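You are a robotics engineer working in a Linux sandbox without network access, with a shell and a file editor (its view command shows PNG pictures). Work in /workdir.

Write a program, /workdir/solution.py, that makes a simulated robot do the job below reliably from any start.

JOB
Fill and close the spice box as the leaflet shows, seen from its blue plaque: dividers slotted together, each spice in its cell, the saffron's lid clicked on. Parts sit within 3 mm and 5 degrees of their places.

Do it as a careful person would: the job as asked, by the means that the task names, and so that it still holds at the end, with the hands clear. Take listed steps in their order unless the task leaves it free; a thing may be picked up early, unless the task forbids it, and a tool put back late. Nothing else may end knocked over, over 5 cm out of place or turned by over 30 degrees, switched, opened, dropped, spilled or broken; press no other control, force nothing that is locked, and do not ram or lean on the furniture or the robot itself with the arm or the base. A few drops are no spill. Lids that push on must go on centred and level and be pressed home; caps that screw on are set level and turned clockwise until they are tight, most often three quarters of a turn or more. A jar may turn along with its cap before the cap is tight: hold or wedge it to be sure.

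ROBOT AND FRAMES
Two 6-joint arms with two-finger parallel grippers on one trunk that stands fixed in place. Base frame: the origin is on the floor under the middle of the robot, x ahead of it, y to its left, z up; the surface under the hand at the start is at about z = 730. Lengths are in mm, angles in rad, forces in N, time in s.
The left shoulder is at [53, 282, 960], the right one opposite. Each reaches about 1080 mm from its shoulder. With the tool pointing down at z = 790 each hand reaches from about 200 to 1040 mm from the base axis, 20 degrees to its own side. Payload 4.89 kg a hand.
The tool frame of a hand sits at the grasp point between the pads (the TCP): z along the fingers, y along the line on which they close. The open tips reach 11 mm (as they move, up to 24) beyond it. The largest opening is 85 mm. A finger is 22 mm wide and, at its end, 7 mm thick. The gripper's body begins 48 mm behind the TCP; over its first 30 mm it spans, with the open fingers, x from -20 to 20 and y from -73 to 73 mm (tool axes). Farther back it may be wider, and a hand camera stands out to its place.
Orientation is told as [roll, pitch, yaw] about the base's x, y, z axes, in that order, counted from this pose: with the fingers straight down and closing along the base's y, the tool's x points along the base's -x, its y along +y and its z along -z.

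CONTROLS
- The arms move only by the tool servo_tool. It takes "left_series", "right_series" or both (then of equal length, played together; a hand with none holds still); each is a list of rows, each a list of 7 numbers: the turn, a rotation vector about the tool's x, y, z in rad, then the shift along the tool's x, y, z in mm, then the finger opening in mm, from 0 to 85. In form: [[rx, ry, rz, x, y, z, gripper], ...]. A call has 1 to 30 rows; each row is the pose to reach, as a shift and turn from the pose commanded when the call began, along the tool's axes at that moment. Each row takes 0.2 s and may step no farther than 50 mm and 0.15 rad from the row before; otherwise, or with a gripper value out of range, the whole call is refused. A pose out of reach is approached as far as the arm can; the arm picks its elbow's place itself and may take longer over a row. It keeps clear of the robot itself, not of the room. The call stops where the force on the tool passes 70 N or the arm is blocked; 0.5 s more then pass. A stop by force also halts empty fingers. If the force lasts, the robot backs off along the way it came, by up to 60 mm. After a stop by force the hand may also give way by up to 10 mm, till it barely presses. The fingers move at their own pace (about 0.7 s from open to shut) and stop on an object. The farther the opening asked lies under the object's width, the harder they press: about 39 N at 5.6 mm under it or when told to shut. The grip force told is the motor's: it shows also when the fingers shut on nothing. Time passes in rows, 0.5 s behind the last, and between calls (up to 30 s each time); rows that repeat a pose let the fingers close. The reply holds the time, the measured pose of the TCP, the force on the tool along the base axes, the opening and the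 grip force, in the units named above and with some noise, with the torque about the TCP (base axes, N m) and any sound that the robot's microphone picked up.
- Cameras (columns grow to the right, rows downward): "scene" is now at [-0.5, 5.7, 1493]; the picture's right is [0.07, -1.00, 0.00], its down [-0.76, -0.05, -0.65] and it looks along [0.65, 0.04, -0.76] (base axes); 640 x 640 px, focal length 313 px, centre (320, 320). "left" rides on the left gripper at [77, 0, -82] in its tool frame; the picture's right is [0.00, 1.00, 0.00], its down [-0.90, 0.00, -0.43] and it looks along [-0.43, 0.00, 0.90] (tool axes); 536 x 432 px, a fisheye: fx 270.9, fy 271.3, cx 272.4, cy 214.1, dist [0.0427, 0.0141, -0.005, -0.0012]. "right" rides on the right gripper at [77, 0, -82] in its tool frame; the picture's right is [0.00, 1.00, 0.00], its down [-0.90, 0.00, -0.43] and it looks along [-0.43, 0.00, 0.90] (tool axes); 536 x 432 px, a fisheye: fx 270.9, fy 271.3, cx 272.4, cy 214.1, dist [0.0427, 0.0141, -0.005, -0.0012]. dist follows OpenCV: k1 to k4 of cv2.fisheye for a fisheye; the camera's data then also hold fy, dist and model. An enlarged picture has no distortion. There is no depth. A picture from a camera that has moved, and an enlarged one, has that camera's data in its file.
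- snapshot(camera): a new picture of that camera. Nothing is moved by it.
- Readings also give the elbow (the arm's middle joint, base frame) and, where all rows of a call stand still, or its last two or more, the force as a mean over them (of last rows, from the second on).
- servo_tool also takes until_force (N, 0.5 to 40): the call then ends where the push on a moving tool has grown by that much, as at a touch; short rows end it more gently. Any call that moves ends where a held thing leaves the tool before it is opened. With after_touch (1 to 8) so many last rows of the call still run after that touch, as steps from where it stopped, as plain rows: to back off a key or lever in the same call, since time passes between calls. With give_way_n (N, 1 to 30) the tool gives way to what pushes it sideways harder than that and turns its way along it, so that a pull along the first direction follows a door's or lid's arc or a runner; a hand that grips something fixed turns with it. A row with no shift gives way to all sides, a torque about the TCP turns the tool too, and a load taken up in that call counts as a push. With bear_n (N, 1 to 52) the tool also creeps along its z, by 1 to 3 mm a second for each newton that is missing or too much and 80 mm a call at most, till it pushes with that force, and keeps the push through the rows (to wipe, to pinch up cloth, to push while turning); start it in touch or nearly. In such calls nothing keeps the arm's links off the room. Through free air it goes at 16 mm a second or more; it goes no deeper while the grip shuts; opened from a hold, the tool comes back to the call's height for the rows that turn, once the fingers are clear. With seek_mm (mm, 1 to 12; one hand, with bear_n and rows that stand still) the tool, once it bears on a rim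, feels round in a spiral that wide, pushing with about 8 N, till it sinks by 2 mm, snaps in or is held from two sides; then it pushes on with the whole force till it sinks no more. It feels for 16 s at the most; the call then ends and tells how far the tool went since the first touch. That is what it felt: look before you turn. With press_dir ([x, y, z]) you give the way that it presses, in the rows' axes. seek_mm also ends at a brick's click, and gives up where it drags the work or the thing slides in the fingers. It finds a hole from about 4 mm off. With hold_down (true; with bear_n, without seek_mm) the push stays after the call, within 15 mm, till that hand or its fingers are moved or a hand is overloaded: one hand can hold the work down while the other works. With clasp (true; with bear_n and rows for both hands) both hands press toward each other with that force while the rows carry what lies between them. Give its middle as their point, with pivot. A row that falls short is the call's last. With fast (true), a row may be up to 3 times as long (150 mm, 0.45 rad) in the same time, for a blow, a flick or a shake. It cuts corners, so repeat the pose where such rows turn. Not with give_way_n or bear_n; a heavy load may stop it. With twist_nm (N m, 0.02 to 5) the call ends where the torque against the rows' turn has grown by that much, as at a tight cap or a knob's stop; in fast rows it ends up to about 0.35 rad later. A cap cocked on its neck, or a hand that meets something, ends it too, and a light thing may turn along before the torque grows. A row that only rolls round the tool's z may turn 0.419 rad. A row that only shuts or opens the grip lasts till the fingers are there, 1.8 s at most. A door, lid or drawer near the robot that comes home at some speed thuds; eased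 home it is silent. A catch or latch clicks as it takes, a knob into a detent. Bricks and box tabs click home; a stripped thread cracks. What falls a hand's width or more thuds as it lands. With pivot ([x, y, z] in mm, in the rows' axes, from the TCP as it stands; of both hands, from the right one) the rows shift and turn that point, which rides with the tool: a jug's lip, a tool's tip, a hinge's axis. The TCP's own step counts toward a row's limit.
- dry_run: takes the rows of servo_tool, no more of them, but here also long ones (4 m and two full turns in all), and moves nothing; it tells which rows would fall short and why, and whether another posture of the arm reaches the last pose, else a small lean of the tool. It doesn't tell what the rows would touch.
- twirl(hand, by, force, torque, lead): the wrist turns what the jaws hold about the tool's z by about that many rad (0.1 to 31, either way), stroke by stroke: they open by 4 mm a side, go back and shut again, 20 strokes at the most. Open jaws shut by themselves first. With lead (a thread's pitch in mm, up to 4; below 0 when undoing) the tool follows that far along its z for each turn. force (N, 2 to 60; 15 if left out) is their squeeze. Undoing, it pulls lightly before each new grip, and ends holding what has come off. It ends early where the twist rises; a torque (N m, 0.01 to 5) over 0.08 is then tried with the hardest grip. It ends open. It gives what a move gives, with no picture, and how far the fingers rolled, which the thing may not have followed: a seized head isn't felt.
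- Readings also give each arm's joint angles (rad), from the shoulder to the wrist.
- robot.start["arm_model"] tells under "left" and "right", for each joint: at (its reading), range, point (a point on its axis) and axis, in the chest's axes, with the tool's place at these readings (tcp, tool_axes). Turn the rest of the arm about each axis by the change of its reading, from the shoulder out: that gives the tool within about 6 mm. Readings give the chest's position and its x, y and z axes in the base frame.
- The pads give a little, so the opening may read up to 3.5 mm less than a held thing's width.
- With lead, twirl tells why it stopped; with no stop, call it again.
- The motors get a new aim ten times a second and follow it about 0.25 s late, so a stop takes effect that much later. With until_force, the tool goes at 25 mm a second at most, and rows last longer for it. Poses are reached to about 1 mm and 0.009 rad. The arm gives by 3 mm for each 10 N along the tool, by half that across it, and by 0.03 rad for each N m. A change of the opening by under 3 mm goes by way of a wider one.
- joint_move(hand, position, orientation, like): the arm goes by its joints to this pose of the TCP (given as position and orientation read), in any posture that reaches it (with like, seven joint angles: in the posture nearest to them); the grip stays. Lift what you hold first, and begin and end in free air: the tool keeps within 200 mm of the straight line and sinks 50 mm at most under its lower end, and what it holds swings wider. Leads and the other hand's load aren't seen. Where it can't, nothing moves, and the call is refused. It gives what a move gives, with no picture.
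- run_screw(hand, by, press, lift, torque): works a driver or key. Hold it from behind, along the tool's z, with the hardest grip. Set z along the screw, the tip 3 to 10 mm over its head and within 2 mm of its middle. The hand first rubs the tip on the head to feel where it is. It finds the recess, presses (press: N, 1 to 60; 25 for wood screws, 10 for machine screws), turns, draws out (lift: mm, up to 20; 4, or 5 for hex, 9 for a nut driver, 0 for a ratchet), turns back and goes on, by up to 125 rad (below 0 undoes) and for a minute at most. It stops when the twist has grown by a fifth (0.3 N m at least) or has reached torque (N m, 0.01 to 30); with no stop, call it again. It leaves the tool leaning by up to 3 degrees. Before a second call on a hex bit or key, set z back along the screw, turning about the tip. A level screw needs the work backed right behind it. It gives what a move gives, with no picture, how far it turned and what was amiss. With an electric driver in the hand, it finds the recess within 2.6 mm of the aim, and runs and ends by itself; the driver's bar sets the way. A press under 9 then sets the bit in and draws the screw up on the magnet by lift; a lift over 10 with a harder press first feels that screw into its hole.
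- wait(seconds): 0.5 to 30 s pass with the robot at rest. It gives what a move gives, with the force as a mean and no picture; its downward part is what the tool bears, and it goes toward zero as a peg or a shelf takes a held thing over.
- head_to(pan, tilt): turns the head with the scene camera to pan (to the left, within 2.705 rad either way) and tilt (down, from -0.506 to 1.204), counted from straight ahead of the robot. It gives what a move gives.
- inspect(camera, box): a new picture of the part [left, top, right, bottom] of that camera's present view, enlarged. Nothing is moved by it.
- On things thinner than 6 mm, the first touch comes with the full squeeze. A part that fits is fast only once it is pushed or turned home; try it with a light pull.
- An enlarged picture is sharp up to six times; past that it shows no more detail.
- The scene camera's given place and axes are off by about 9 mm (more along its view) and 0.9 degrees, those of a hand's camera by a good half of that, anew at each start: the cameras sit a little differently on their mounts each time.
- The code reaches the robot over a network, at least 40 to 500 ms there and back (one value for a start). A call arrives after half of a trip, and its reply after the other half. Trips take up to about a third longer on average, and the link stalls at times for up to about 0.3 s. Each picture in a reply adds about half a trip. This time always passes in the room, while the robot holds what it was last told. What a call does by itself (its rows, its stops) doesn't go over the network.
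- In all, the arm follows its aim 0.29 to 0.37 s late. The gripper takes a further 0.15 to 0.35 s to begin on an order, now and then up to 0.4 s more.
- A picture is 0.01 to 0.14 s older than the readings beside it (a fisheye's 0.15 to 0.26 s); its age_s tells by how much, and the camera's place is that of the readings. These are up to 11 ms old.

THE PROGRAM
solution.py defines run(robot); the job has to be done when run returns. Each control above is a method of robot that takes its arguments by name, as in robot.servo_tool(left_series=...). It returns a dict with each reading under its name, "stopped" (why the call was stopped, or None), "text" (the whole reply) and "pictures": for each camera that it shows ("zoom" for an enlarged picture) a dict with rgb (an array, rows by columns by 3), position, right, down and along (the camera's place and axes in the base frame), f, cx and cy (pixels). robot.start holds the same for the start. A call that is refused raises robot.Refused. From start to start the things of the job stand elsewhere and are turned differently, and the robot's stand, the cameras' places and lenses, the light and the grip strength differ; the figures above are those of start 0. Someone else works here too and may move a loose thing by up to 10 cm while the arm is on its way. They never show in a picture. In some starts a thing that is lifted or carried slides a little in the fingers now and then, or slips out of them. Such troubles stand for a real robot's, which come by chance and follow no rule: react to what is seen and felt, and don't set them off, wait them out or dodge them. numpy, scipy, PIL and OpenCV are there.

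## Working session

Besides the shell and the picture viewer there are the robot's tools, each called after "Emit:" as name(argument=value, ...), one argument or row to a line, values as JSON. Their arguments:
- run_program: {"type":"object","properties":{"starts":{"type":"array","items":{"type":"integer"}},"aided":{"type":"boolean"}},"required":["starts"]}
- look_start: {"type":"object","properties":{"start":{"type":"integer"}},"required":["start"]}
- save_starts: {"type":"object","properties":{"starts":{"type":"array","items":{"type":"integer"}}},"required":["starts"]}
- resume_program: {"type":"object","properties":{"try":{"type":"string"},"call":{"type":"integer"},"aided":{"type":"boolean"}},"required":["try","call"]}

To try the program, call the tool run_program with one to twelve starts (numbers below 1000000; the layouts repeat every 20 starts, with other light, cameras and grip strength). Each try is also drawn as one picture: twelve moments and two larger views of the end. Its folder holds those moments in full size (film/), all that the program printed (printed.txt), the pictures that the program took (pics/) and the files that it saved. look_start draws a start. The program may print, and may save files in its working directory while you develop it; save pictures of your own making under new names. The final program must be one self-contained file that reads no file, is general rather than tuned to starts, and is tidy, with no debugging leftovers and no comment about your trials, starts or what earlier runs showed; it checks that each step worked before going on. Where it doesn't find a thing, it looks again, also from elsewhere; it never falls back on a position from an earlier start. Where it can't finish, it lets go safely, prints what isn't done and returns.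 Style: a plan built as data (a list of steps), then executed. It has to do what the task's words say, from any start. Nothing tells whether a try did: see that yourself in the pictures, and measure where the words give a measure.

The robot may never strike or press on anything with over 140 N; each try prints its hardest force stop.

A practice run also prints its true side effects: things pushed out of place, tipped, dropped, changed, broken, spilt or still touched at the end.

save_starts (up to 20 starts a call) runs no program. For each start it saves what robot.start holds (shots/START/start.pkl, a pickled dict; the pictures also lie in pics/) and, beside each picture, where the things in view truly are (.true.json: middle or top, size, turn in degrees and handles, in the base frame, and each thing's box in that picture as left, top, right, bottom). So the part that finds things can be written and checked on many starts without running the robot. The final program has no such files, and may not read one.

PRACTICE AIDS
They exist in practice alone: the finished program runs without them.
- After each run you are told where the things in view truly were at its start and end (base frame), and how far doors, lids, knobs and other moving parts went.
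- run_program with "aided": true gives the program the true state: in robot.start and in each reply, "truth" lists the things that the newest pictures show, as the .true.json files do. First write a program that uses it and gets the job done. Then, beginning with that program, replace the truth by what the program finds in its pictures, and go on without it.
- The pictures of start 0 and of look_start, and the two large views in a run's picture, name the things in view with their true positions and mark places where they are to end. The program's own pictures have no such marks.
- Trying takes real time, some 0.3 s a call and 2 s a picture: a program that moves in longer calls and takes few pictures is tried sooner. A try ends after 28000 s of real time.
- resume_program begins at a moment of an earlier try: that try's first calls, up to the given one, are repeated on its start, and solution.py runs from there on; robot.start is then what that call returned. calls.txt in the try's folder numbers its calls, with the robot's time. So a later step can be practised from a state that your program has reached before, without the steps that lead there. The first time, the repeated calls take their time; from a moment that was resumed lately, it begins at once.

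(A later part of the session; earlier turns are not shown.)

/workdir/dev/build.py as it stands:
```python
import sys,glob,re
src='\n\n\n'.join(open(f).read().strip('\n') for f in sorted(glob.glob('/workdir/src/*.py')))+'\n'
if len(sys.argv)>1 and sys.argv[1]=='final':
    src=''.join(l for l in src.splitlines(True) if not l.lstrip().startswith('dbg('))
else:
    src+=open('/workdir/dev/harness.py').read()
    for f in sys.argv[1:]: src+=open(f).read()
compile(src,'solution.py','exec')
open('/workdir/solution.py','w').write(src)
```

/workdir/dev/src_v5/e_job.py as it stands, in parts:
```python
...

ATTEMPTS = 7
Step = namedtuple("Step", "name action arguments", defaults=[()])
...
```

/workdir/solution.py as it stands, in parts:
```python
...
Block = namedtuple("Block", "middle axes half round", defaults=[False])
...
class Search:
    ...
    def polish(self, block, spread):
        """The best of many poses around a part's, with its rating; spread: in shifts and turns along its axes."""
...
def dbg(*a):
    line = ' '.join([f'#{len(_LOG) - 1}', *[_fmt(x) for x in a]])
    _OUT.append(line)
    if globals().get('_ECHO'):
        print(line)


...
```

```bash
cd /workdir && for s in 108 109 110 111 112 113 114 115 116 117 118 119; do echo == $s; grep -h "CHECK cell\|CHECK lid\|CHECK cap" runs/035_start$s/dbg.txt | tail -11 | awk '{$1="";printf "%s;", $0} END{print ""}' | sed 's/CHECK//g; s/cell//g; s/0.0000\]/]/g' | cut -c1-420; done; ls runs/035_start108
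```

```text
== 108
   turmeric [-0.200 0.700 ];   sumac [0.400 0.1000 ];   rose [-0.200 0.400 ];   nigella [-0.200 1.000 ];   salt [-0.200 0.700 ];   cap [0.1000 -0.200 ];   cardamom [0.700 0.400 ];   cumin [0.1000 -0.500 ];   chilli [-0.200 0.1000 ];   turmeric [-0.200 0.700 ];  lid 0.22 [0.221 0.144 -0.737 -0.0006];
== 109
   turmeric [-0.500 0.700 ];   sumac [0.1000 1.000 ];   rose [0.1000 1.300 ];   nigella [-0.200 0.400 ];   salt [0.400 1.000 ];   cap [-0.200 1.300 ];   cardamom [-0.800 -0.500 ];   cumin [-0.500 0.700 ];   chilli [-0.200 0.700 ];   turmeric [-0.500 0.700 ];  lid -0.57 [0.970 -0.391 -0.570 -0.0015];
== 110
   turmeric [-0.800 0.700 ];   sumac [0.1000 1.300 ];   rose [-0.200 0.700 ];   nigella [-0.500 1.300 ];   salt [0.1000 1.000 ];   cap [0.1000 0.400 ];   cardamom [-0.500 0.700 ];   cumin [-0.200 0.400 ];   chilli [-0.200 1.000 ];   turmeric [-0.800 0.700 ];  lid -0.18 [0.477 -0.140 -0.951 -0.0057];
== 111
  cap 0.35 True [-0.400 -0.100 ];   sumac [0.1000 -0.200 ];   rose [0.1000 0.1000 ];   nigella [0.1000 0.400 ];   salt [-0.500 -0.800 ];   cap [0.1000 0.1000 ];   cardamom [-0.200 0.1000 ];   cumin [-0.500 -0.200 ];   chilli [-0.800 -0.200 ];   turmeric [-0.800 0.400 ];  lid 0.05 [-0.0639 -0.847 -0.901 0.0003];
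== 112
   turmeric [-1.700 0.400 ];   sumac [0.400 -1.100 ];   rose [-0.800 -0.500 ];   nigella [0.1000 0.1000 ];   salt [-0.500 -0.200 ];   cap [-0.500 0.700 ];   cardamom [-0.800 0.1000 ];   cumin [-0.800 -0.200 ];   chilli [0.1000 -0.200 ];   turmeric [0.400 0.1000 ];  lid 0.50 [-0.472 -0.866 -0.746 0.0004];
== 113
  cap 0.33 True [-0.100 -0.400 ];   sumac [-0.200 -0.500 ];   rose [-0.800 0.1000 ];   nigella [0.400 0.400 ];   salt [0.700 -1.100 ];   cap [0.400 -0.500 ];   cardamom [0.1000 0.1000 ];   cumin [-0.500 -1.400 ];   chilli [-0.500 -0.800 ];   turmeric [-1.400 -0.200 ];  lid -0.60 [0.628 0.321 -0.814 0.0005];
== 114
  cap 0.55 True [0.500 -0.400 ];   sumac [0.1000 1.000 ];   rose [-0.500 1.300 ];   nigella [0.700 -0.800 ];   salt [-0.500 0.700 ];   cap [0.400 0.700 ];   cardamom [0.700 1.300 ];   cumin [-0.200 1.000 ];   chilli [-0.200 1.000 ];   turmeric [-0.200 0.700 ];  lid 0.29 [-0.567 -0.630 -0.890 0.0011];
== 115
   turmeric [0.700 1.600 ];   sumac [1.000 1.600 ];   rose [-0.500 1.000 ];   nigella [-0.200 -0.200 ];   salt [-0.200 0.400 ];   cap [-0.200 -0.800 ];   cardamom [-1.100 0.700 ];   cumin [0.1000 0.400 ];   chilli [-0.500 1.000 ];   turmeric [0.700 1.000 ];  lid -0.53 [-0.250 -0.306 -0.860 -0.0008];
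== 116
   turmeric [-0.800 0.1000 ];   sumac [-0.200 -1.400 ];   rose [-0.200 -0.200 ];   nigella [0.700 0.1000 ];   salt [1.000 1.000 ];   cap [0.700 0.400 ];   cardamom [0.400 -0.500 ];   cumin [-1.100 1.000 ];   chilli [0.1000 0.1000 ];   turmeric [-1.100 0.400 ];  lid -0.32 [-0.482 -0.548 -0.851 -0.0012];
== 117
   turmeric [0.400 0.400 ];   sumac [0.1000 1.600 ];   rose [-0.200 1.000 ];   nigella [0.400 1.600 ];   salt [0.400 0.400 ];   cap [0.1000 0.700 ];   cardamom [-0.200 1.300 ];   cumin [0.1000 0.700 ];   chilli [0.400 0.400 ];   turmeric [0.400 0.400 ];  lid -0.26 [0.515 -1.000 -0.639 0.0012];
== 118
   turmeric [-1.100 -0.200 ];   sumac [-0.800 0.1000 ];   rose [-0.500 0.400 ];   nigella [-1.100 0.400 ];   salt [0.400 0.1000 ];   cap [-1.400 -0.500 ];   cardamom [-0.500 -0.800 ];   cumin [-0.200 -0.500 ];   chilli [-0.500 -0.200 ];   turmeric [-1.100 -0.200 ];  lid -0.23 [0.182 -0.222 -0.640 0.0042];
== 119
   turmeric [0.400 1.600 ];   sumac [1.000 1.300 ];   rose [0.700 0.1000 ];   nigella [-0.200 1.600 ];   salt [0.1000 0.700 ];   cap [1.000 0.400 ];   cardamom [-0.200 1.000 ];   cumin [-1.100 1.300 ];   chilli [0.1000 1.300 ];   turmeric [0.400 -0.800 ];  lid -0.07 [-0.155 0.508 -0.824 0.0020];
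calls.txt
dbg.txt
film
film.png
log.pkl
pics
printed.txt
solution.py
```

```bash
cd /workdir && sed -i 's/^ATTEMPTS = 7/ATTEMPTS = 10/' src/e_job.py && grep -n "job.attempt" src/*.py && python3 dev/build.py final && wc solution.py && (python3 -m pyflakes solution.py || true) && grep -n "dbg\|open(\|__import__\|truth\|pickle" solution.py; cat src/b_view.py src/c_tilted.py
```

```text
src/e_job.py:89:    for spot in np.add(spots, SURVEY_SHIFTS[job.attempt % len(SURVEY_SHIFTS)]):
src/e_job.py:99:    views, height = [], TABLE + over + 15 * (job.attempt % 3)
src/e_job.py:127:    if job.attempt:
src/e_job.py:539:            nudge(job, divider, blocks, again + job.attempt - 1)
src/e_job.py:558:    rack_lost = job.attempt == 1 and DIVIDERS[0] not in job.places
src/e_job.py:561:    held = pick_from_rack(job, slot) if job.attempt == 0 or rack_lost else pick_fallen(job, slot)
src/e_job.py:872:    if job.attempt:
src/e_job.py:914:    for job.attempt in range(ATTEMPTS):
src/e_job.py:915:        dbg('STEP', step.name, job.attempt)
  2222  14057 110097 solution.py
# ---------------------------------------------------------------- pictures

class View:
    """A hand camera's picture with the poses of the tool and of the camera."""

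    def __init__(self, picture, opening, mount):
        self.picture, self.opening = picture, opening
        self.rgb = picture["rgb"].astype(np.float32)
        given = np.stack([picture["right"], picture["down"], picture["along"]], 1)
        self.given_axes = Rotation.from_matrix(given).as_matrix()
        self.tool_axes = self.given_axes @ CAMERA_AXES.T
        self.set_mount(mount)
        pixels = self.rgb[::4, ::4].reshape(-1, 3)
        light = pixels.min(1)
        self.white = np.median(pixels[light >= np.percentile(light, 75)], 0) + 1.0

    def set_mount(self, mount):
        """mount: the camera's shift and turn on the hand, then the table's offset in height."""
        given_at = np.asarray(self.picture["position"], float) - mount[6] * UP
        self.tool_at = given_at - self.tool_axes @ CAMERA_AT
        self.at = given_at + self.given_axes @ mount[:3]
        self.axes = self.given_axes @ turn(mount[3:6])

    def project(self, points):
        lens = self.picture
        ray = (points - self.at) @ self.axes
        if "dist" in lens:
            side = np.maximum(np.hypot(ray[..., 0], ray[..., 1]), 1e-9)
            angle = np.minimum(np.arctan2(side, ray[..., 2]), 1.5)
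            scale = angle * np.polyval([*lens["dist"][::-1], 1.0], angle ** 2) / side
        else:
            scale = 1.0 / np.maximum(ray[..., 2], 1e-3)
        focal = np.array([lens["f"], lens.get("fy", lens["f"])])
        return ray[..., :2] * scale[..., None] * focal + [lens["cx"], lens["cy"]]

    def rays(self, pixels):
        """The directions of pixels of an enlarged picture."""
        lens = self.picture
        return unit(np.insert((pixels - [lens["cx"], lens["cy"]]) / lens["f"], 2, 1.0, -1) @ self.axes.T)

    def sees(self, points, margin=2.0):
        """Which points lie in the picture and are not behind the gripper."""
        pixel = self.project(points)
        rows, columns = self.rgb.shape[:2]
        seen = ((pixel > 3) & (pixel < [columns - 4, rows - 4])).all(-1)
        if "dist" in self.picture:
            seen &= np.linalg.norm(pixel - [columns / 2, rows / 2], axis=-1) < 285
        eye = (self.at - self.tool_at) @ self.tool_axes
        ray = (points - self.at) @ self.tool_axes
        for x in (13.0, 0.0, -13.0):
            share = (x - eye[0]) / np.minimum(ray[..., 0], -1e-6)
            side = np.abs(eye[1] + share * ray[..., 1]) - self.opening / 2
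            depth = eye[2] + share * ray[..., 2]
            back = fingertip(self.opening) - depth
            finger = (back > -margin) & (side > -margin) & ((side < 9 + margin + 0.6 * back) | (back > 30))
            seen &= ~((share < 1) & (finger | (depth < -40)))
        return seen

    def colours(self, points):
        pixel = self.project(points).astype(np.float32).reshape(-1, points.shape[-2], 2)
        found = cv2.remap(self.rgb, pixel[..., 0], pixel[..., 1], cv2.INTER_LINEAR,
                          borderMode=cv2.BORDER_REPLICATE)
        return found.reshape(points.shape) / self.white


class Grid:
    """A level patch of points, onto which pictures are laid as seen from straight above."""

    def __init__(self, middle, half, z, step):
        half = np.broadcast_to(half, 2)
        xs, ys = (middle[k] + np.arange(-half[k], half[k] + step / 2, step) for k in (0, 1))
        self.points = np.stack([*np.meshgrid(xs, ys, indexing="ij"),
                                np.full((len(xs), len(ys)), z)], -1)
        self.step = step

    def blend(self, views, feature, margin=6.0):
        """The weighted mean of a feature over the views, and the sum of the weights."""
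        total, weights = 0.0, 0.0
        for view in views:
            steep = -unit(self.points - view.at)[..., 2]
            weight = (view.sees(self.points, margin) * steep ** 6).astype(np.float32)
            value = feature(view.colours(self.points))
            total = total + value * (weight if value.ndim == 2 else weight[..., None])
            weights = weights + weight
        safe = np.maximum(weights, 1e-6)
        return total / (safe if total.ndim == 2 else safe[..., None]), weights

    def kernel(self, reach, angle=0.0):
        """Coordinates along and across a heading, over a square that reaches so far."""
        steps = int(reach / self.step)
        x, y = np.mgrid[-steps:steps + 1, -steps:steps + 1] * self.step
        return x * np.cos(angle) + y * np.sin(angle), y * np.cos(angle) - x * np.sin(angle)

    def peaks(self, score, spacing, least, most):
        size = int(spacing / self.step) | 1
        found = np.argwhere((score == maximum_filter(score, size)) & (score > least))
        return sorted(map(tuple, found), key=lambda cell: -score[cell])[:most]


def average(image, mask):
    """The mean of an image under a mask laid on each of its cells."""
    kernel = mask.astype(np.float32) / np.abs(mask).sum()
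    return cv2.filter2D(image.astype(np.float32), -1, kernel, borderType=cv2.BORDER_CONSTANT)


def brightness(colour):
    return colour.mean(-1)


def any_change(colour):
    """A feature of three parts, whose change counts whichever way it goes."""
    return np.sqrt(colour)


def warmth(colour):
    return (colour[..., 0] - colour[..., 2]) / (colour[..., 0] + colour[..., 2] + 0.1)


def shade(colour):
    """Red against green, green against blue and brightness, each as a logarithm."""
    logs = np.log(colour + 0.05)
    return np.stack([logs[..., 0] - logs[..., 1], logs[..., 1] - logs[..., 2],
                     np.log(brightness(colour) + 0.05)], -1)


def red_wood(colour):
    red, yellow, light = np.moveaxis(shade(colour), -1, 0)
    return ramp(red, 0.06, 0.16) * ramp(red - yellow, -0.04, 0.04) * ramp(light, -0.1, -0.3)


def off_wood(colour):
    """Rises from wood to the table, whether that is lit or in shadow."""
    return np.clip(colour[..., 2], 0.3, 0.6) - np.clip(warmth(colour), 0.04, 0.2)


def blueness(colour):
    return ramp((colour[..., 2] - colour[..., 0]) / (colour[..., 2] + colour[..., 0] + 0.1), 0.12, 0.28)


def find_edges(view, points, along, outward, reach, feature, blur=0.7):
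    """Seek the steepest rise of a feature across an outline, within reach (mm) of each point.

    Gives the pixels found, the outline's normals in the picture and the heights of the rises.
    """
    pixel = view.project(points)
    tangent = unit(view.project(points + along) - pixel)
    normal = tangent[:, ::-1] * [-1, 1]
    per_mm = ((view.project(points + outward) - pixel) * normal).sum(1)
    normal *= np.sign(per_mm)[:, None]
    scale = np.median(view.picture["f"] / np.linalg.norm(points - view.at, axis=1))
    reach = max(reach * scale, 1.5)
    offsets = np.arange(-reach - 4 * blur, reach + 4 * blur, 0.25)
    spots = (pixel[:, None, None] + offsets[:, None, None] * normal[:, None, None]
             + np.array([-1.0, 0.0, 1.0])[:, None] * tangent[:, None, None])
    colour = np.stack([map_coordinates(view.rgb[..., k], [spots[..., 1], spots[..., 0]], order=1,
                                       mode="nearest") for k in range(3)], -1).mean(2) / view.white
    slope = gaussian_filter1d(feature(colour), 4 * blur, axis=1, order=1, mode="nearest") * 10 * blur
    if slope.ndim == 3:
        slope = np.linalg.norm(slope, axis=-1)
    best = np.where(np.abs(offsets) <= reach, slope, -np.inf).argmax(1)
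    before, peak, after = (slope[np.arange(len(best)), best + k] for k in (-1, 0, 1))
    true_peak = (peak >= before) & (peak >= after)
    shift = offsets[best] + 0.125 * (before - after) / np.minimum(before - 2 * peak + after, -1e-9) * true_peak
    return pixel + shift[:, None] * normal, normal, peak * true_peak


def fit_outline(views, outline, start, passes, prior=None):
    """Fit the parameters of a model to edges in the pictures.

    outline(view, parameters) gives points, their tangents and their outward normals (zero where a
    point is of no use); passes lists (reach, feature, least rise).  Gives the parameters and, for
    each view, which points were in sight and which of them lie on an edge.
    """
    values = np.array(start, float)
    for reach, feature, least in passes:
        found = []
        for view in views:
            points, along, outward = outline(view, values)
            pixel, normal, rise = find_edges(view, points, along, outward, reach, feature)
            seen = view.sees(points) & outward.any(1)
            found.append((pixel, normal, seen, seen & (rise > least)))

        def misses(trial):
            return [((view.project(outline(view, trial)[0]) - pixel) * normal).sum(1)
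                    for view, (pixel, normal, _, _) in zip(views, found)]

        def residuals(trial):
            used = [miss[edge] for miss, (_, _, _, edge) in zip(misses(trial), found)]
            return np.concatenate(used + [0.01 * (trial - start), prior(trial) if prior else []])

        values = least_squares(residuals, values, loss="cauchy", f_scale=0.4 * max(reach, 1.0),
                               x_scale="jac", max_nfev=25).x
    return values, [(seen, edge & (np.abs(miss) < 0.9))
                    for miss, (_, _, seen, edge) in zip(misses(values), found)]


# ---------------------------------------------------------------- finding a fallen lid

BRASS = (0.15, 0.65, -0.75)
FRAME_EDGES = np.moveaxis([  # the outer and inner edges of the lid's top as points and tangents, from the knob
    (half * heading(angle) + step * heading(angle + np.pi / 2) + (LID_HIGH - KNOB_HIGH + 2) * UP,
     heading(angle + np.pi / 2))
    for half, angle, step in lattice((LID_HALF, 82.3), np.arange(4) * np.pi / 2, np.linspace(-75, 75, 7))], 1, 0)


class LidSearch(Search):
    """The lid is found by its knob, and its turn and lean by the edges of its frame."""

    def __init__(self, views):
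        super().__init__(views, [], lambda red, yellow, light: red > yellow, blur=1.5)

    def rate(self, knobs, axes, blocks=()):
        points, along = np.einsum("nij,kpj->knpi", axes, FRAME_EDGES)
        seen, edge, _ = sum(self.evidence(view, points + knobs[:, None], along) for view in self.views).sum(-1)
        return edge / (seen + 20)

    def find(self, place, reach):
        """The middle of the lid's top and its axes, however it leans; None if no knob shows within reach."""
        knobs = [(score, knob) for z in TABLE + KNOB_HIGH + np.arange(-2, 62, 4)
                 for score, knob, seen in round_places(self.views, place, reach, z, KNOB_WIDE / 2)
                 if score > 0.45 and shade_gap(seen, BRASS) < 0.3]
        if not knobs:
            return None
        knob, leans = max(knobs, key=lambda pair: pair[0])[1], np.arange(-0.36, 0.37, 0.06)
        axes = (turn(lattice(leans, leans, [0]))[:, None] @ turn(lattice([0], [0], np.arange(0, np.pi / 2, 0.04))))
        axes = axes.reshape(-1, 3, 3)
        likeliest = np.argsort(-self.rate(np.tile(knob, (len(axes), 1)), axes))[:6]
        rating, lid = max((self.polish(Block(knob, axes[k], np.zeros(3)), (1.5, 1.5, 1.5, 0.03, 0.03, 0.02))
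                           for k in likeliest), key=lambda pair: pair[0])
        dbg('   knob', knob, rating)
        return lid.middle + (LID_HIGH - KNOB_HIGH + 2) * lid.axes[:, 2], lid.axes
python3.13: No module named pyflakes
```

```bash
cd /workdir && cat src/c_find.py src/c_round.py
```

```text
# ---------------------------------------------------------------- finding the parts

# edges: the radii that show from close by; depth: how far down the fingers take it
Disc = namedtuple("Disc", "shade radius edges high wide depth")
DISCS = {name: Disc(seen, CUP_RIM, (23.05, 24.75), CUP_HIGH, CUP_WIDE, 13.0) for name, seen in {
    "turmeric": (0.25, 1.22, -0.33), "chilli": (0.94, 0.14, -0.74), "cumin": (0.25, 0.35, -0.83),
    "cardamom": (-0.25, 0.59, -0.68), "saffron": (0.64, 0.79, -0.45), "salt": (0.0, 0.0, 0.1),
    "nigella": (0.01, -0.03, -1.17), "rose": (0.61, -0.28, -0.33), "sumac": (0.43, -0.33, -0.93)}.items()}
DISCS["cap"] = Disc(DISCS["saffron"].shade, CAP_RADIUS, (CAP_RADIUS,), CAP_HIGH, 2 * CAP_RADIUS, 9.0)
STEEL = (0.0, 0.0, -0.25)  # the shade of a cup's bottom
BOX_PROFILE = ((BOX_HALF, 0.3), (BOX_HALF, BOX_WALL - TABLE), (LIP_HALF, BOX_TOP - TABLE))
LID_PROFILE = ((LID_HALF, 0.3), (LID_HALF, LID_HIGH))
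DIVIDER_PASSES = ((1.8, any_change, 0.02), (0.8, any_change, 0.02))
WOOD_PASSES = ((7.0, off_wood, 0.08), (3.0, off_wood, 0.08), (1.2, brightness, 0.06), (0.8, brightness, 0.06))


def square_outline(view, foot, axes, profile, gap=0.0):
    """The silhouette of a square, stepped part; gap leaves out the middle of the side at -x.

    A side seen at a grazing angle mirrors the table, so that its outline is of no use.
    """
    eye = (view.at - foot) @ axes
    spread = np.linspace(-88, 88, 36)
    points, along, outward = [], [], []
    for side in range(4):
        normal, tangent = heading(side * np.pi / 2), heading((side + 1) * np.pi / 2)
        half, height = max(profile, key=lambda step: (step[0] - eye @ normal) / (eye[2] - step[1]))
        steps = spread[np.abs(spread) > gap] if side == 2 else spread
        points.append(half * normal + height * UP + steps[:, None] * tangent)
        along.append(np.tile(tangent, (len(steps), 1)))
        grazing = 0.0 < (eye @ normal - half) / eye[2] < 0.4
        outward.append(np.tile(normal * (not grazing), (len(steps), 1)))
    points, along, outward = (np.concatenate(part) @ axes.T for part in (points, along, outward))
    return foot + points, along, outward


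def box_outline(view, box):
    return square_outline(view, at_height(box, TABLE), turn(box[2] * UP), BOX_PROFILE, PLAQUE_HALF + 8)


def support(marks):
    """The share of an outline's visible points that lie on an edge."""
    return sum(edge.sum() for _, edge in marks) / max(sum(seen.sum() for seen, _ in marks), 1)


def fit_box(view, guess):
    """The box near a guess, as x, y and yaw; None unless enough of it shows, lengthwise and across."""
    place, marks = max((fit_outline([view], box_outline, guess, passes)
                        for passes in (WOOD_PASSES, ((3.0, brightness, 0.06),) + WOOD_PASSES[2:])),
                       key=lambda fit: support(fit[1]))
    facing = box_outline(view, place)[2][marks[0][1]] @ heading(place[2])
    sides = min((np.abs(facing) > 0.5).sum(), (np.abs(facing) < 0.5).sum())
    dbg('   square', place, support(marks), sides)
    return place if support(marks) > 0.5 and sides >= 12 else None


def fit_lid(views, top, axes, in_hand=False):
    """The lid near a guess: the share of its outline that shows, the middle of its top and its axes.

    It may lean; between the fingers, which close along its y, only about that axis.
    """
    def placed(change):
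        return top + axes @ change[:3], axes @ turn(change[3:])

    def outline(view, change):
        middle, turned = placed(change)
        return square_outline(view, middle - LID_HIGH * turned[:, 2], turned, LID_PROFILE)

    stiffness = [0.05, 1.0, 0.05, 300, 10, 2] if in_hand else [0.05, 0.05, 0.05, 10, 10, 2]
    change, marks = max((fit_outline(views, outline, np.zeros(6), passes, lambda change: change * stiffness)
                         for passes in (WOOD_PASSES[1:], ((12.0, off_wood, 0.08),) + WOOD_PASSES)),
                        key=lambda fit: support(fit[1]))
    dbg('   lid', change, support(marks))
    return support(marks), *placed(change)


def find_square(views, middle, half, glass=None):
    """Roughly where a wooden frame is, as x, y and yaw (of any of its sides); else None.

    glass tells the lid, through which the table shows, from the empty box.
    """
    grid = Grid(middle, np.add(half, 140), BOX_WALL, 3.0)
    wood, weight = grid.blend(views, red_wood)
    seen = weight > 0.003
    best, best_yaw = np.full(wood.shape, -1.0), np.zeros(wood.shape)
    for yaw in np.radians(np.arange(0, 90, 3)):
        ring = np.maximum(*np.abs(grid.kernel(160, yaw)))
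        rim, around, inside = (
            average(wood * seen, mask) / np.maximum(average(seen, mask), 0.55)
            for mask in ((ring > 86) & (ring < 99), (ring > 104) & (ring < 116), (ring > 30) & (ring < 70)))
        score = rim - 0.7 * around
        if glass is not None:
            score -= ramp(inside, 0.1, 0.4) if glass else ramp(inside, 0.25, 0.05)
        best_yaw[score > best] = yaw
        best = np.maximum(best, score)
    within = (np.abs(grid.points[..., :2] - middle[:2]) <= half).all(-1)
    for cell in grid.peaks(best * within, 100, 0.45, 1):
        dbg('   find_square', glass, grid.points[cell], best[cell])
        return np.array([*grid.points[cell][:2], best_yaw[cell]])
    return None


def face_plaque(views, box):
    """The box with its yaw set to the gaze of someone in front of the plaque; None if unclear."""
    blue = []
    for quarter in range(4):
        ahead, left = heading(box[2] + quarter * np.pi / 2), heading(box[2] + (quarter + 1) * np.pi / 2)
        depth, side = np.meshgrid(np.arange(88.0, 112.0), np.arange(-20.0, 21.0, 4), indexing="ij")
        points = at_height(box, BOX_WALL) - depth[..., None] * ahead + side[..., None] * left
        blue.append(sum((blueness(view.colours(points)) * view.sees(points)).mean(1).sum() for view in views))
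    second, first = np.argsort(blue)[-2:]
    if blue[first] < 1.5 or blue[second] > 0.4 * blue[first]:
        return None
    return np.array([box[0], box[1], wrap(box[2] + first * np.pi / 2)])


def pale_wood(colour):
    red, yellow, light = np.moveaxis(shade(colour), -1, 0)
    return ramp(yellow, 0.08, 0.2) * ramp(red - yellow, 0.1, 0.0) * ramp(light, -0.85, -0.45)


def darkness(colour):
    return ramp(brightness(colour), 0.62, 0.3)


def find_rack(views, middle, half):
    """Roughly where the full rack is: x, y and the heading from its dark to its pale dividers."""
    grid = Grid(middle, np.add(half, 120), RACK_TOP, 2.0)
    pale, dark, filled = (grid.blend(views, feature)[0] for feature in (
        pale_wood, darkness, lambda colour: np.maximum(darkness(colour), ramp(warmth(colour), 0.05, 0.12))))
    best, best_yaw = np.full(pale.shape, -1.0), np.zeros(pale.shape)
    for yaw in np.radians(np.arange(0, 180, 3)):
        across, along = grid.kernel(130, yaw)
        bar = np.abs(along) < DIVIDER_HALF
        ends = (np.abs(np.abs(along) - DIVIDER_HALF - 14) < 6) & (np.abs(across) < 50)
        clutter = average(filled, ends)
        for way in (1, -1):
            def near(slots, way=way, across=across, bar=bar):
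                return bar & (np.min([np.abs(way * across - RACK_PITCH * k) for k in slots], 0) < 3.5)
            ridges = average(pale, near((0.5, 1.5)) * 3.0 - near((0.0, 1.0, 2.0)) * 2.0) * 2
            score = np.minimum(ridges, 0.5) + 0.5 * average(dark, near((-0.5, -1.5))) - 0.5 * clutter
            best_yaw[score > best] = yaw + (way < 0) * np.pi
            best = np.maximum(best, score)
    for cell in grid.peaks(best, 100, 0.3, 1):
        return np.array([*grid.points[cell][:2], wrap(best_yaw[cell])])
    return None


def roundness(views, grid, radius):
    """For each cell, how well the pictures show a circle of this radius around it (up to 1)."""
    x, y = grid.kernel(radius + 4)
    ring = np.exp(-0.5 * ((np.hypot(x, y) - radius) / grid.step) ** 2)
    angle = 2 * np.arctan2(y, x)
    total, weights = 0.0, 1e-3
    for view in views:
        seen = view.sees(grid.points, 4.0)
        image = cv2.GaussianBlur(np.sqrt(view.colours(grid.points)).astype(np.float32), (0, 0), 0.7)
        down, right = (np.gradient(image, grid.step, axis=k) for k in (0, 1))
        xx, yy, xy = (cv2.GaussianBlur((a * b).sum(-1), (0, 0), 0.8)
                      for a, b in ((down, down), (right, right), (down, right)))
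        energy = (xx + yy + 0.0004 / grid.step) / np.maximum(seen, 1e-6)
        score = (average((xx - yy) / energy, ring * np.cos(angle))
                 + average(2 * xy / energy, ring * np.sin(angle))) * 2 / np.pi
        weight = (average(seen, ring) > 0.97) * unit(grid.points - view.at)[..., 2] ** 4
        total, weights = total + score * weight, weights + weight
    return total / weights


def disc_shade(views, place):
    """The shade of the disc at a place, from the view that looks most steeply on it."""
    points = Grid(place, 11, place[2], 2.0).points
    clear = [view for view in views if view.sees(points).all()]
    if not clear:
        return np.full(3, 9.0)
    view = min(clear, key=lambda view: unit(place - view.at)[2])
    return shade(np.median(view.colours(points).reshape(-1, 3), 0))


def shade_gap(seen, other, light=0.45):
    """How unlike two shades are; light: the weight of their brightness."""
    return np.linalg.norm(np.subtract(seen, other) * [1.0, 1.0, light], axis=-1)


def has_shade(seen, disc):
    """Whether a shade is that of a disc rather than another's.  Strong light may wash out a bright one."""
    def gap(other):
        fades = np.linspace(0.0, 0.45 * (other.shade[2] > -0.5), 6)
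        return (shade_gap(seen, np.outer(1 - fades, other.shade), 0.3) + 0.15 * fades).min()

    return gap(disc) < min(0.3, min(map(gap, DISCS.values())) + 0.04)


def round_places(views, middle, half, z, radius):
    """Where circles show at one height: a list of (roundness, place, shade), the roundest first."""
    grid = Grid(middle, np.add(half, radius + 6), z, 1.25)
    score = roundness(views, grid, radius)
    return [(score[cell], grid.points[cell], disc_shade(views, grid.points[cell]))
            for cell in grid.peaks(score, 60, 0.3, 40)]


def circle_outline(_, circle):
    angles = np.linspace(0, 2 * np.pi, 72, endpoint=False)
    outward = np.stack([np.cos(angles), np.sin(angles), 0 * angles], 1)
    return circle[:3] + circle[3] * outward, np.cross(UP, outward), outward


def fit_disc(views, place, disc):
    """The middle of a disc's upper face, or None; its height is measured if there are several views."""
    ring = circle_outline(None, np.append(place, disc.radius))[0]
    clear = sorted((view for view in views if view.sees(ring).mean() > 0.8),
                   key=lambda view: unit(place - view.at)[2])[:3]
    if len(clear) < min(len(views), 2):
        return None
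    stiff = 0.05 if len(views) > 1 else 30.0
    circle, marks = fit_outline(clear, circle_outline, [*place, disc.radius],
                                ((3.0, any_change, 0.03), (1.2, any_change, 0.03)),
                                lambda circle: [stiff * (circle[2] - place[2])])
    shares = sorted(support([mark]) for mark in marks)
    dbg('   disc', circle, shares)
    shows = min(shares[-2:]) > (0.55 if len(views) > 1 else 0.4)
    return circle[:3] if shows and abs(circle[3] - disc.radius) < 1.7 else None


def find_disc(views, circles, disc):
    """The first of the round places that proves to be this disc; else None."""
    for _, place, seen in circles:
        top = fit_disc(views, place, disc) if has_shade(seen, disc) else None
        if top is not None and abs(top[2] - place[2]) < 7:
            return at_height(top, TABLE + disc.high) if abs(top[2] - TABLE - disc.high) < 5 else top
    return None


def centre_disc(view, guess, disc, reach):
    """The middle of a disc's top to a fraction of a mm, from an enlarged view; None if not within reach."""
    grid = Grid(guess, disc.radius + reach + 4, guess[2], 0.3)
    score = np.mean([roundness([view], grid, radius) for radius in disc.edges], 0)
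    score[np.linalg.norm(grid.points - guess, axis=-1) > reach] = 0.0
    dbg('   centre', guess, grid.points.reshape(-1, 3)[score.argmax()] - guess, score.max())
    return grid.points.reshape(-1, 3)[score.argmax()] if score.max() > 0.4 else None


def divider_outline(top, axes, thick=DIVIDER_THICK):
    """The edges of a divider's upper face, which runs along the x of its axes."""
    steps = np.concatenate([np.linspace(-87, -35, 14), np.linspace(-24, 24, 12), np.linspace(35, 87, 14)])
    x, y = np.eye(3)[:2]
    points, along, outward = [], [], []
    for way in (1, -1):
        points += [step * x + way * thick / 2 * y for step in steps]
        along += [x] * len(steps)
        outward += [way * y] * len(steps)
    for way in (1, -1):
        points += [way * DIVIDER_HALF * x + step * y for step in np.linspace(-1.2, 1.2, 5)]
        along += [y] * 5
        outward += [way * x] * 5
    return top + np.array(points) @ axes.T, np.array(along) @ axes.T, np.array(outward) @ axes.T


def find_divider(view, guess, is_pale, reach=11.0):
    """A standing divider's top near a guess, both as x, y, z and yaw, from a view along it; or None."""
    def edges(middle, yaw, steps, offsets, axis):
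        points = middle + steps[:, None, None] * heading(yaw) + offsets[:, None] * heading(yaw + np.pi / 2)
        slope = gaussian_filter1d(any_change(view.colours(points)), 2.0, axis=axis, order=1)
        return ramp(np.linalg.norm(slope, axis=-1) * view.sees(points), 0.002, 0.012)

    offsets, width = np.arange(-reach - 4, reach + 4.1, 0.25), int(4 * DIVIDER_THICK)
    lines = []
    for yaw in guess[3] + np.radians(np.arange(-6, 6.1, 0.4)):
        rise = edges(guess[:3], yaw, np.arange(-84.0, 85.0, 2.0), offsets, 1).mean(0)
        pair = np.sqrt(rise[:-width] * rise[width:])
        lines.append((pair.max(), yaw, offsets[pair.argmax()] + DIVIDER_THICK / 2))
    score, yaw, aside = max(lines)
    middle = guess[:3] + aside * heading(yaw + np.pi / 2)
    steps = np.arange(-135.0, 135.1, 0.25)
    sides = edges(middle, yaw, steps, np.arange(-5, 5.1, 0.25), 1)
    sides = np.minimum(sides[:, 7:14].max(1), sides[:, 27:34].max(1))
    ends = maximum_filter(edges(middle, yaw, steps, np.linspace(-1.5, 1.5, 5), 0).mean(1), 9)
    beyond = np.abs(steps) - DIVIDER_HALF
    fits = sum(np.convolve(evidence, mask / mask.sum(), "same") * weight for evidence, mask, weight in (
        (sides, beyond < 0, 2.0), (sides, np.abs(beyond + 6) < 5, 1.0), (sides, np.abs(beyond - 6) < 5, -1.0),
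        (ends, np.abs(beyond) < 0.2, 1.0)))
    middle = middle + steps[fits.argmax()] * heading(yaw)
    place, marks = fit_outline([view], lambda _, top: divider_outline(top[:3], turn(top[3] * UP), top[4]),
                               [*middle, yaw, DIVIDER_THICK], DIVIDER_PASSES)
    light = shade(np.median(view.colours(divider_outline(place[:3], turn(place[3] * UP), 0.0)[0]), 0))[2]
    dbg('   divider fit', place, score, fits.max(), support(marks), light)
    clear = score > 0.5 and fits.max() > 2.4 and support(marks) > 0.5
    return place[:4] if clear and (light > -0.49) == is_pale else None



# ---------------------------------------------------------------- finding a fallen cup or cap

def disc_block(top, disc):
    """An upright cup or cap.  Its third axis points to its top."""
    return Block(top[:3] - disc.high / 2 * UP, np.eye(3), np.array([disc.wide, disc.wide, disc.high]) / 2, True)


def cylinder_outline(eye, middles, axes, half, count):
    """The points and tangents of those edges of cylinders that show from an eye; count: how many to a rim."""
    sight = unit(eye - middles)
    ends = axes[..., 2] * np.where((axes[..., 2] * sight).sum(-1, keepdims=True) < 0, -1, 1)
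    aside = unit(np.cross(ends, sight))
    frames = np.stack([aside, np.cross(aside, ends), ends], -2)
    rim = np.array([heading(angle) + UP for angle in (np.arange(count) + 0.5) * 2 * np.pi / count])
    rims = np.concatenate([rim, rim[:count // 2] - 2 * UP])
    sides = lattice((1, -1), [0], np.linspace(-1, 1, int(count * half[2] / 100) + 3)[1:-1])
    points, along = np.concatenate([rims, sides]), np.concatenate([np.cross(UP, rims), 0 * sides + UP])
    return middles[..., None, :] + points * half @ frames, along @ frames


def resting_poses(place, reach, blocks, half):
    """The middles and axes with which a cylinder can lie on some upright blocks."""
    grid, rim = Grid(place, reach + 36, TABLE, 2.0), 18
    heights = np.full(grid.points.shape[:2], TABLE)
    for block in blocks:
        covered = clearance(grid.points + (block.middle[2] - TABLE) * UP, [block]) < 0
        heights = np.maximum(heights, covered * (block.middle[2] + block.half[2]))
    rings = ((0.35, -1), (0.7, -1), (1, -1), (1, -0.5), (1, 0), (1, 0.5), (1, 1))
    body = np.array([r * heading(k * np.pi / 12) + z * UP for r, z in rings for k in range(24)]) * (half - 2)
    middles, poses = grid.points[rim:-rim:2, rim:-rim:2], []
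    for tilt in np.radians(np.arange(0, 91, 15)):
        for azimuth in np.linspace(0, np.pi if tilt > 1.5 else 2 * np.pi, int(20 * np.sin(tilt)) + 1, False):
            axes = turn(azimuth * UP) @ turn([0, tilt, 0])
            rest = np.max([np.roll(heights, (-round(x / 2), -round(y / 2)), (0, 1))[rim:-rim:2, rim:-rim:2] - z
                           for x, y, z in body @ axes.T if z < 8], 0)
            stable = (rest > TABLE + 1 - (body @ axes[2]).min()) | (not 0.1 < tilt < 1.5)
            poses.append(((middles + (rest[..., None] + 2 - TABLE) * UP)[stable], np.tile(axes, (stable.sum(), 1, 1))))
    return map(np.concatenate, zip(*poses))


def settled(block, floor):
    """A cylinder that seems to stand or lie nearly flat on a floor does so exactly."""
    axis = block.axes[:, 2]
    for level, z in ((unit(axis * UP), floor + block.half[2]), (unit(axis * [1, 1, 0]), floor + block.half[0])):
        if level @ axis > 0.988 and abs(z - block.middle[2]) < 8:
            return block._replace(middle=at_height(block.middle, z), axes=turn(np.cross(axis, level)) @ block.axes)
    return block


class DiscSearch(Search):
    def __init__(self, views, blocks, disc, blur=0.01):
        def material(red, yellow, light):
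            """The cap is orange; a cup shows its spice or mirrors the room, and is unlike the box's dark wood."""
            if disc is DISCS["cap"]:
                return (red > 0.4) & (yellow > 0.35)
            return (red < 0.15) | (light > -0.9) | (np.hypot(red - disc.shade[0], yellow - disc.shade[1]) < 0.15)

        super().__init__(views, blocks, material, blur)
        self.disc, self.half = disc, disc_block(UP, disc).half

    def rate(self, middles, axes, blocks=(), count=24):
        """How well each of some poses fits the views; blocks: what may hide a part of it."""
        edges = faces = 0.0
        for view in self.views:
            points, along = cylinder_outline(view.at, middles, axes, self.half, count)
            sight = unit(view.at - middles)[:, None]
            across = 0.999 * (unit(np.cross(along, sight)) * unit(np.cross(axes[:, None, :, 2], sight))).sum(-1) ** 2
            edges = edges + np.einsum("knp,wnp->kwn", self.evidence(view, points, along, blocks), [across, 1 - across])
            faces = faces + self.evidence(view, 0.6 * points[:, ::3] + 0.4 * middles[:, None], UP, blocks).sum(-1)
        return np.sqrt((edges[1] / (edges[0] + count / 2)).prod(0)) * ramp(faces[2] / (faces[0] + 1), 0.2, 0.6)

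    def guesses(self, place, reach):
        """The likeliest poses within reach of a place, with their ratings, the best first."""
        middles, axes = resting_poses(place, reach, self.blocks, self.half)
        for views, count, kept in ((self.views[1::2], 6, 40000), (self.views, 12, 4000)):
            rough = DiscSearch(views, [], self.disc, blur=1.5)
            ratings = [rough.rate(middles[k:k + 5000], axes[k:k + 5000], (), count) for k in range(0, len(axes), 5000)]
            best = np.argsort(-np.concatenate(ratings))[:kept]
            middles, axes = middles[best], axes[best]
        found = []
        while len(middles) and len(found) < reach / 5:
            found.append(self.polish(Block(middles[0], axes[0], self.half, True), (2, 2, 2, 0.1, 0.1, 0)))
            unlike = (np.linalg.norm(middles - middles[0], axis=1) > 7) | (np.abs(axes[:, :, 2] @ axes[0, :, 2]) < 0.9)
            middles, axes = middles[unlike], axes[unlike]
        found.sort(key=lambda pair: -pair[0])
        return [(rating, block) for k, (rating, block) in enumerate(found)
                if clearance(block.middle, [other for _, other in found[:k]]) > 5]

    def fit(self, guess):
        """The exact pose near a guess, and the share of its outline that shows."""
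        def placed(change):
            return guess._replace(middle=guess.middle + change[:3], axes=guess.axes @ turn([*change[3:], 0.0]))

        def outline(view, change):
            block = placed(change)
            points, along = cylinder_outline(view.at, block.middle, block.axes, self.half, 48)
            return points, along, np.cross(along, unit(view.at - points)) * clear[view][:, None]

        clear = {view: in_sight(view.at, cylinder_outline(view.at, guess.middle, guess.axes, self.half, 48)[0],
                                self.near(guess)) for view in self.views}
        change, marks = fit_outline(self.views, outline, np.zeros(5), ((2.0, any_change, 0.02), DIVIDER_PASSES[1]))
        return support(marks), placed(change)

    def spice_shows(self, block, way):
        """How much one end of a cup looks more like its spice than like steel; zero if it is hidden."""
        points = block.middle + (lattice(*[np.linspace(-0.5, 0.5, 7)] * 2, [way]) * self.half) @ block.axes.T
        seen = shade(np.concatenate([view.colours(points)[
            view.sees(points) & in_sight(view.at, points, self.near(block))
            & (unit(view.at - points) @ block.axes[:, 2] * way > 0.25)] for view in self.views]))
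        dbg('   end', way, len(seen), len(seen) and (np.median(seen, 0), seen.std(0)))
        return (shade_gap(seen, STEEL) - shade_gap(seen, self.disc.shade)).sum() / (len(seen) + 20)

    def top_first(self, block, hint):
        """A pose with its third axis toward the spice; hint: where that is thought to be.  The cap's is upward."""
        odds = block.axes[2, 2]
        if self.disc is not DISCS["cap"]:
            odds = self.spice_shows(block, 1) - self.spice_shows(block, -1) + 0.2 * hint @ block.axes[:, 2]
        dbg('   odds', odds)
        return block._replace(axes=block.axes * (1 if odds > 0 else [1, -1, -1]))


# ---------------------------------------------------------------- planning to stand up a cup or the cap

# width: where the fingers meet it; pitch: the tool's, when it is set down
Turning = namedtuple("Turning", "goal opening width pitch")
CAMERA_SHAPE = CAMERA_AT + 24 * lattice(*[(-1, 0, 1)] * 3)
WRIST_SHAPE = np.array([50 * heading(k * np.pi / 4) - back * UP for k in range(8) for back in (110, 140, 170, 200)])


def hand_points(goal, opening):
    return goal[:3] + np.concatenate([gripper_shape(opening), CAMERA_SHAPE, WRIST_SHAPE]) @ tool_axes(*goal[3:]).T


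def landing_merit(half, tilt, before):
    """The worth of letting go of a cylinder at some tilt: it may rock upright, lie down or stay upside down."""
    if tilt < np.arctan2(half[0], half[2]) - 0.14:
        return 30 - 12 * tilt
    if abs(tilt - np.pi / 2) < 0.55:
        return 10 * (before > 2.0) - 12 * abs(tilt - np.pi / 2)
    return -20 - 12 * (np.pi - tilt)


def possible_turnings(block, blocks, bearing):
    """The grips across a cylinder or on its ends that have room, and how to tilt it then; each with its merit."""
    axis, (across_it, _, lengthwise) = block.axes[:, 2], 2 * block.half
    side = np.array([heading(k * np.pi / 30) + z * UP for k in range(60) for z in np.linspace(-1, 1, 17)])
    side = side * block.half @ block.axes.T
    ways = [(k * np.pi / 8, across_it) for k in range(0, 16, 1 if abs(axis[2]) > 0.99 else 8)]
    ways += [(np.pi / 2, lengthwise), (-np.pi / 2, lengthwise)] * int(abs(axis[2]) < 0.2)
    blocks = [other._replace(half=other.half - 1.5 * other.round) for other in blocks[1:]
              if clearance(block.middle, [other]) < 200]
    for (angle, width), pitch in product(ways, (-0.4, -0.2, 0.0, 0.3, 0.6)):
        yaw = bearing + np.clip(wrap(np.arctan2(axis[1], axis[0]) + angle - bearing), -2.9, 2.9)
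        axes = tool_axes(yaw, pitch)
        worth, end = max((landing_merit(block.half, np.arccos(tool_axes(yaw, end)[2] @ axes.T @ axis * 0.9999),
                                        np.arccos(axis[2] * 0.9999)) - 4 * abs(end), end)
                         for end in np.arange(-0.3, 0.91, 0.1))
        across, aside, ahead = (side @ axes).T
        for shift, tip in lattice((0, -9, 9, -18, 18), (14, 8, 3, -3, -7, -11, -15)):
            met = (np.abs(across - shift) < 11) & (np.abs(ahead - tip + 17) < 13) & (np.abs(aside) > width / 2 - 0.3)
            bite = np.hypot(np.ptp(across[met]), np.ptp(ahead[met])) if met.any() else 0.0
            for opening in width + np.array([22, 12, 6, 2]) if bite > 9 else ():
                goal = pose(block.middle + axes @ (shift, 0, tip - fingertip(width)), yaw, pitch)
                points = np.concatenate([hand_points(goal, opening), hand_points(goal, width)])
                room = min(clearance(points, blocks).min(), points[:, 2].min() - TABLE)
                if room > 0.8:
                    yield (worth + 1.5 * min(room, 5) + 2 * np.log(opening - width) + 0.4 * min(bite, 20) + 0.1 * tip
                           - 0.1 * abs(shift) - 3 * abs(pitch) - abs(yaw - bearing)), Turning(goal, opening, width, end)
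                if room > 4:
                    break
```

```bash
cd /workdir && python3 - <<'E'
import re
p='src/c_tilted.py'; s=open(p).read()
s=s.replace("""        rating, lid = max((self.polish(Block(knob, axes[k], np.zeros(3)), (1.5, 1.5, 1.5, 0.03, 0.03, 0.02))
                           for k in likeliest), key=lambda pair: pair[0])
        dbg('   knob', knob, rating)
""","""        _, lid = max((self.polish(Block(knob, axes[k], np.zeros(3)), (1.5, 1.5, 1.5, 0.03, 0.03, 0.02))
                      for k in likeliest), key=lambda pair: pair[0])
""")
open(p,'w').write(s)
E
python3 dev/build.py final && cat > dev/lint.py <<'E'
import ast,builtins,collections
src=open('/workdir/solution.py').read(); t=ast.parse(src)
loads=collections.Counter(n.id for n in ast.walk(t) if isinstance(n,ast.Name) and isinstance(n.ctx,ast.Load))
attrs=collections.Counter(n.attr for n in ast.walk(t) if isinstance(n,ast.Attribute) and isinstance(n.ctx,ast.Load))
for n in t.body:
    names=[]
    if isinstance(n,(ast.FunctionDef,ast.ClassDef)): names=[n.name]
    elif isinstance(n,ast.Assign): names=[x.id for tg in n.targets for x in ast.walk(tg) if isinstance(x,ast.Name)]
    elif isinstance(n,(ast.Import,ast.ImportFrom)): names=[a.asname or a.name for a in n.names]
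    for k in names:
        if not loads[k]: print('unused global',k,n.lineno)
    if isinstance(n,ast.ClassDef):
        for m in n.body:
            if isinstance(m,ast.FunctionDef) and not m.name.startswith('__') and not attrs[m.name]: print('unused method',n.name,m.name)
for f in ast.walk(t):
    if isinstance(f,ast.FunctionDef):
        st={x.id for x in ast.walk(f) if isinstance(x,ast.Name) and isinstance(x.ctx,ast.Store)}|{a.arg for a in f.args.args}
        ld={x.id for x in ast.walk(f) if isinstance(x,ast.Name) and isinstance(x.ctx,ast.Load)}
        for k in st-ld-{'_','self'}: print('unused local',f.name,k,f.lineno)
stored={x.id for x in ast.walk(t) if isinstance(x,ast.Name) and isinstance(x.ctx,ast.Store)}|{x.arg for x in ast.walk(t) if isinstance(x,ast.arg)}|{x.name for x in ast.walk(t) if isinstance(x,(ast.FunctionDef,ast.ClassDef,ast.ExceptHandler))}|{a.asname or a.name for x in ast.walk(t) if isinstance(x,(ast.Import,ast.ImportFrom)) for a in x.names}
print('undefined',[k for k in loads if k not in stored and not hasattr(builtins,k)])
sa={n.attr for n in ast.walk(t) if isinstance(n,ast.Attribute) and isinstance(n.ctx,ast.Store)}
print('attrs never read',[a for a in sa if not attrs[a]])
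for i,l in enumerate(src.splitlines(),1):
    if len(l)>120 or l.rstrip()!=l: print('line',i,len(l))
print('quad blank','\n\n\n\n' in src)
E
python3 dev/lint.py; grep -n "#" solution.py | cut -c1-170
```

```text
unused global run 2213
unused local rate blocks 1064
undefined []
attrs never read []
quad blank False
17:# ---------------------------------------------------------------- the parts
31:# ---------------------------------------------------------------- geometry
81:# ---------------------------------------------------------------- pictures
277:# ---------------------------------------------------------------- finding the parts
279:# edges: the radii that show from close by; depth: how far down the fingers take it
286:STEEL = (0.0, 0.0, -0.25)  # the shade of a cup's bottom
560:# ---------------------------------------------------------------- finding a fallen divider
562:# A cuboid, or a cylinder round its third axis.  A divider's axes are: along it, through it, and toward its slots.
804:# ---------------------------------------------------------------- planning to take up a fallen divider
806:# flat: the fingers take it by its two long edges; along: how far from its middle; direct: fit to go into the box
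879:# ---------------------------------------------------------------- finding a fallen cup or cap
998:# ---------------------------------------------------------------- planning to stand up a cup or the cap
1000:# width: where the fingers meet it; pitch: the tool's, when it is set down
1049:# ---------------------------------------------------------------- finding a fallen lid
1052:FRAME_EDGES = np.moveaxis([  # the outer and inner edges of the lid's top as points and tangents, from the knob
1085:# ---------------------------------------------------------------- the hands
1307:# ---------------------------------------------------------------- knowing where things are
1310:NEAR = 450.0  # short of this x the robot's body may be in the arm's way
1311:BACK = 700.0  # the leaflets stand beyond this x
1314:SURVEY_SHIFTS = ((0, 0), (-50, 70), (-25, -70), (60, 30), (-90, -30))  # other standpoints for each try
1318:CALIBRATION_VIEWS = (  # the camera's shift ahead and its height over the box, the tool's yaw and pitch
1321:STANDPOINTS = (  # around a spot: the camera's shift along and across the tool's heading, and the tool's pitch
1333:        self.box = self.rack = None  # x, y and yaw
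1334:        self.lid_home = None  # where the lid lay at first, told like the places
1335:        self.places = {}  # for each part, where the middle of its top last was: x, y, z and yaw
1336:        self.table = []  # places where things have stood on the table
1337:        self.fallen = {}  # for each cup that has fallen over, where its top is thought to point
1338:        self.barred = []  # grips that met something on the way down, as poses
1339:        self.taken = None  # the name of the part in hand, and the pose in which it was gripped
1528:# ---------------------------------------------------------------- moving the parts
1530:# How a part goes into its place.  depth: how far it goes in; slack: how far short it may seem to stop,
1531:# having slid in the fingers; force and torque: what tells that it has caught; wiggle and swing: the remedy.
1538:SLIP_LAG = 70.0  # how far the hand travels on before the loss of a part shows
1659:# ---------------------------------------------------------------- the dividers
1661:DIVIDERS = ("far dark divider", "near dark divider", "left pale divider", "right pale divider")  # as in the rack
1662:SURE = 0.58  # a rating that leaves no doubt about a find
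1663:MEETING = np.array([(505, 0, TABLE + 135), (540, 220, TABLE + 135)])  # the corners of the room for a hand-over
1868:# ---------------------------------------------------------------- a cup or the cap that has gone astray
1973:# ---------------------------------------------------------------- the cups and the lids
2174:# ---------------------------------------------------------------- the plan
2176:CELLS = {  # in the leaflet's order; each cell is told from the plaque as (ahead, left)
```

```bash
cd /workdir && cp solution.py dev/final_v5.py && rm -rf dev/src_v5 && cp -r src dev/src_v5 && md5sum solution.py
```

```text
a8780e7b3b1131c9127d5fc176028a86  solution.py
```

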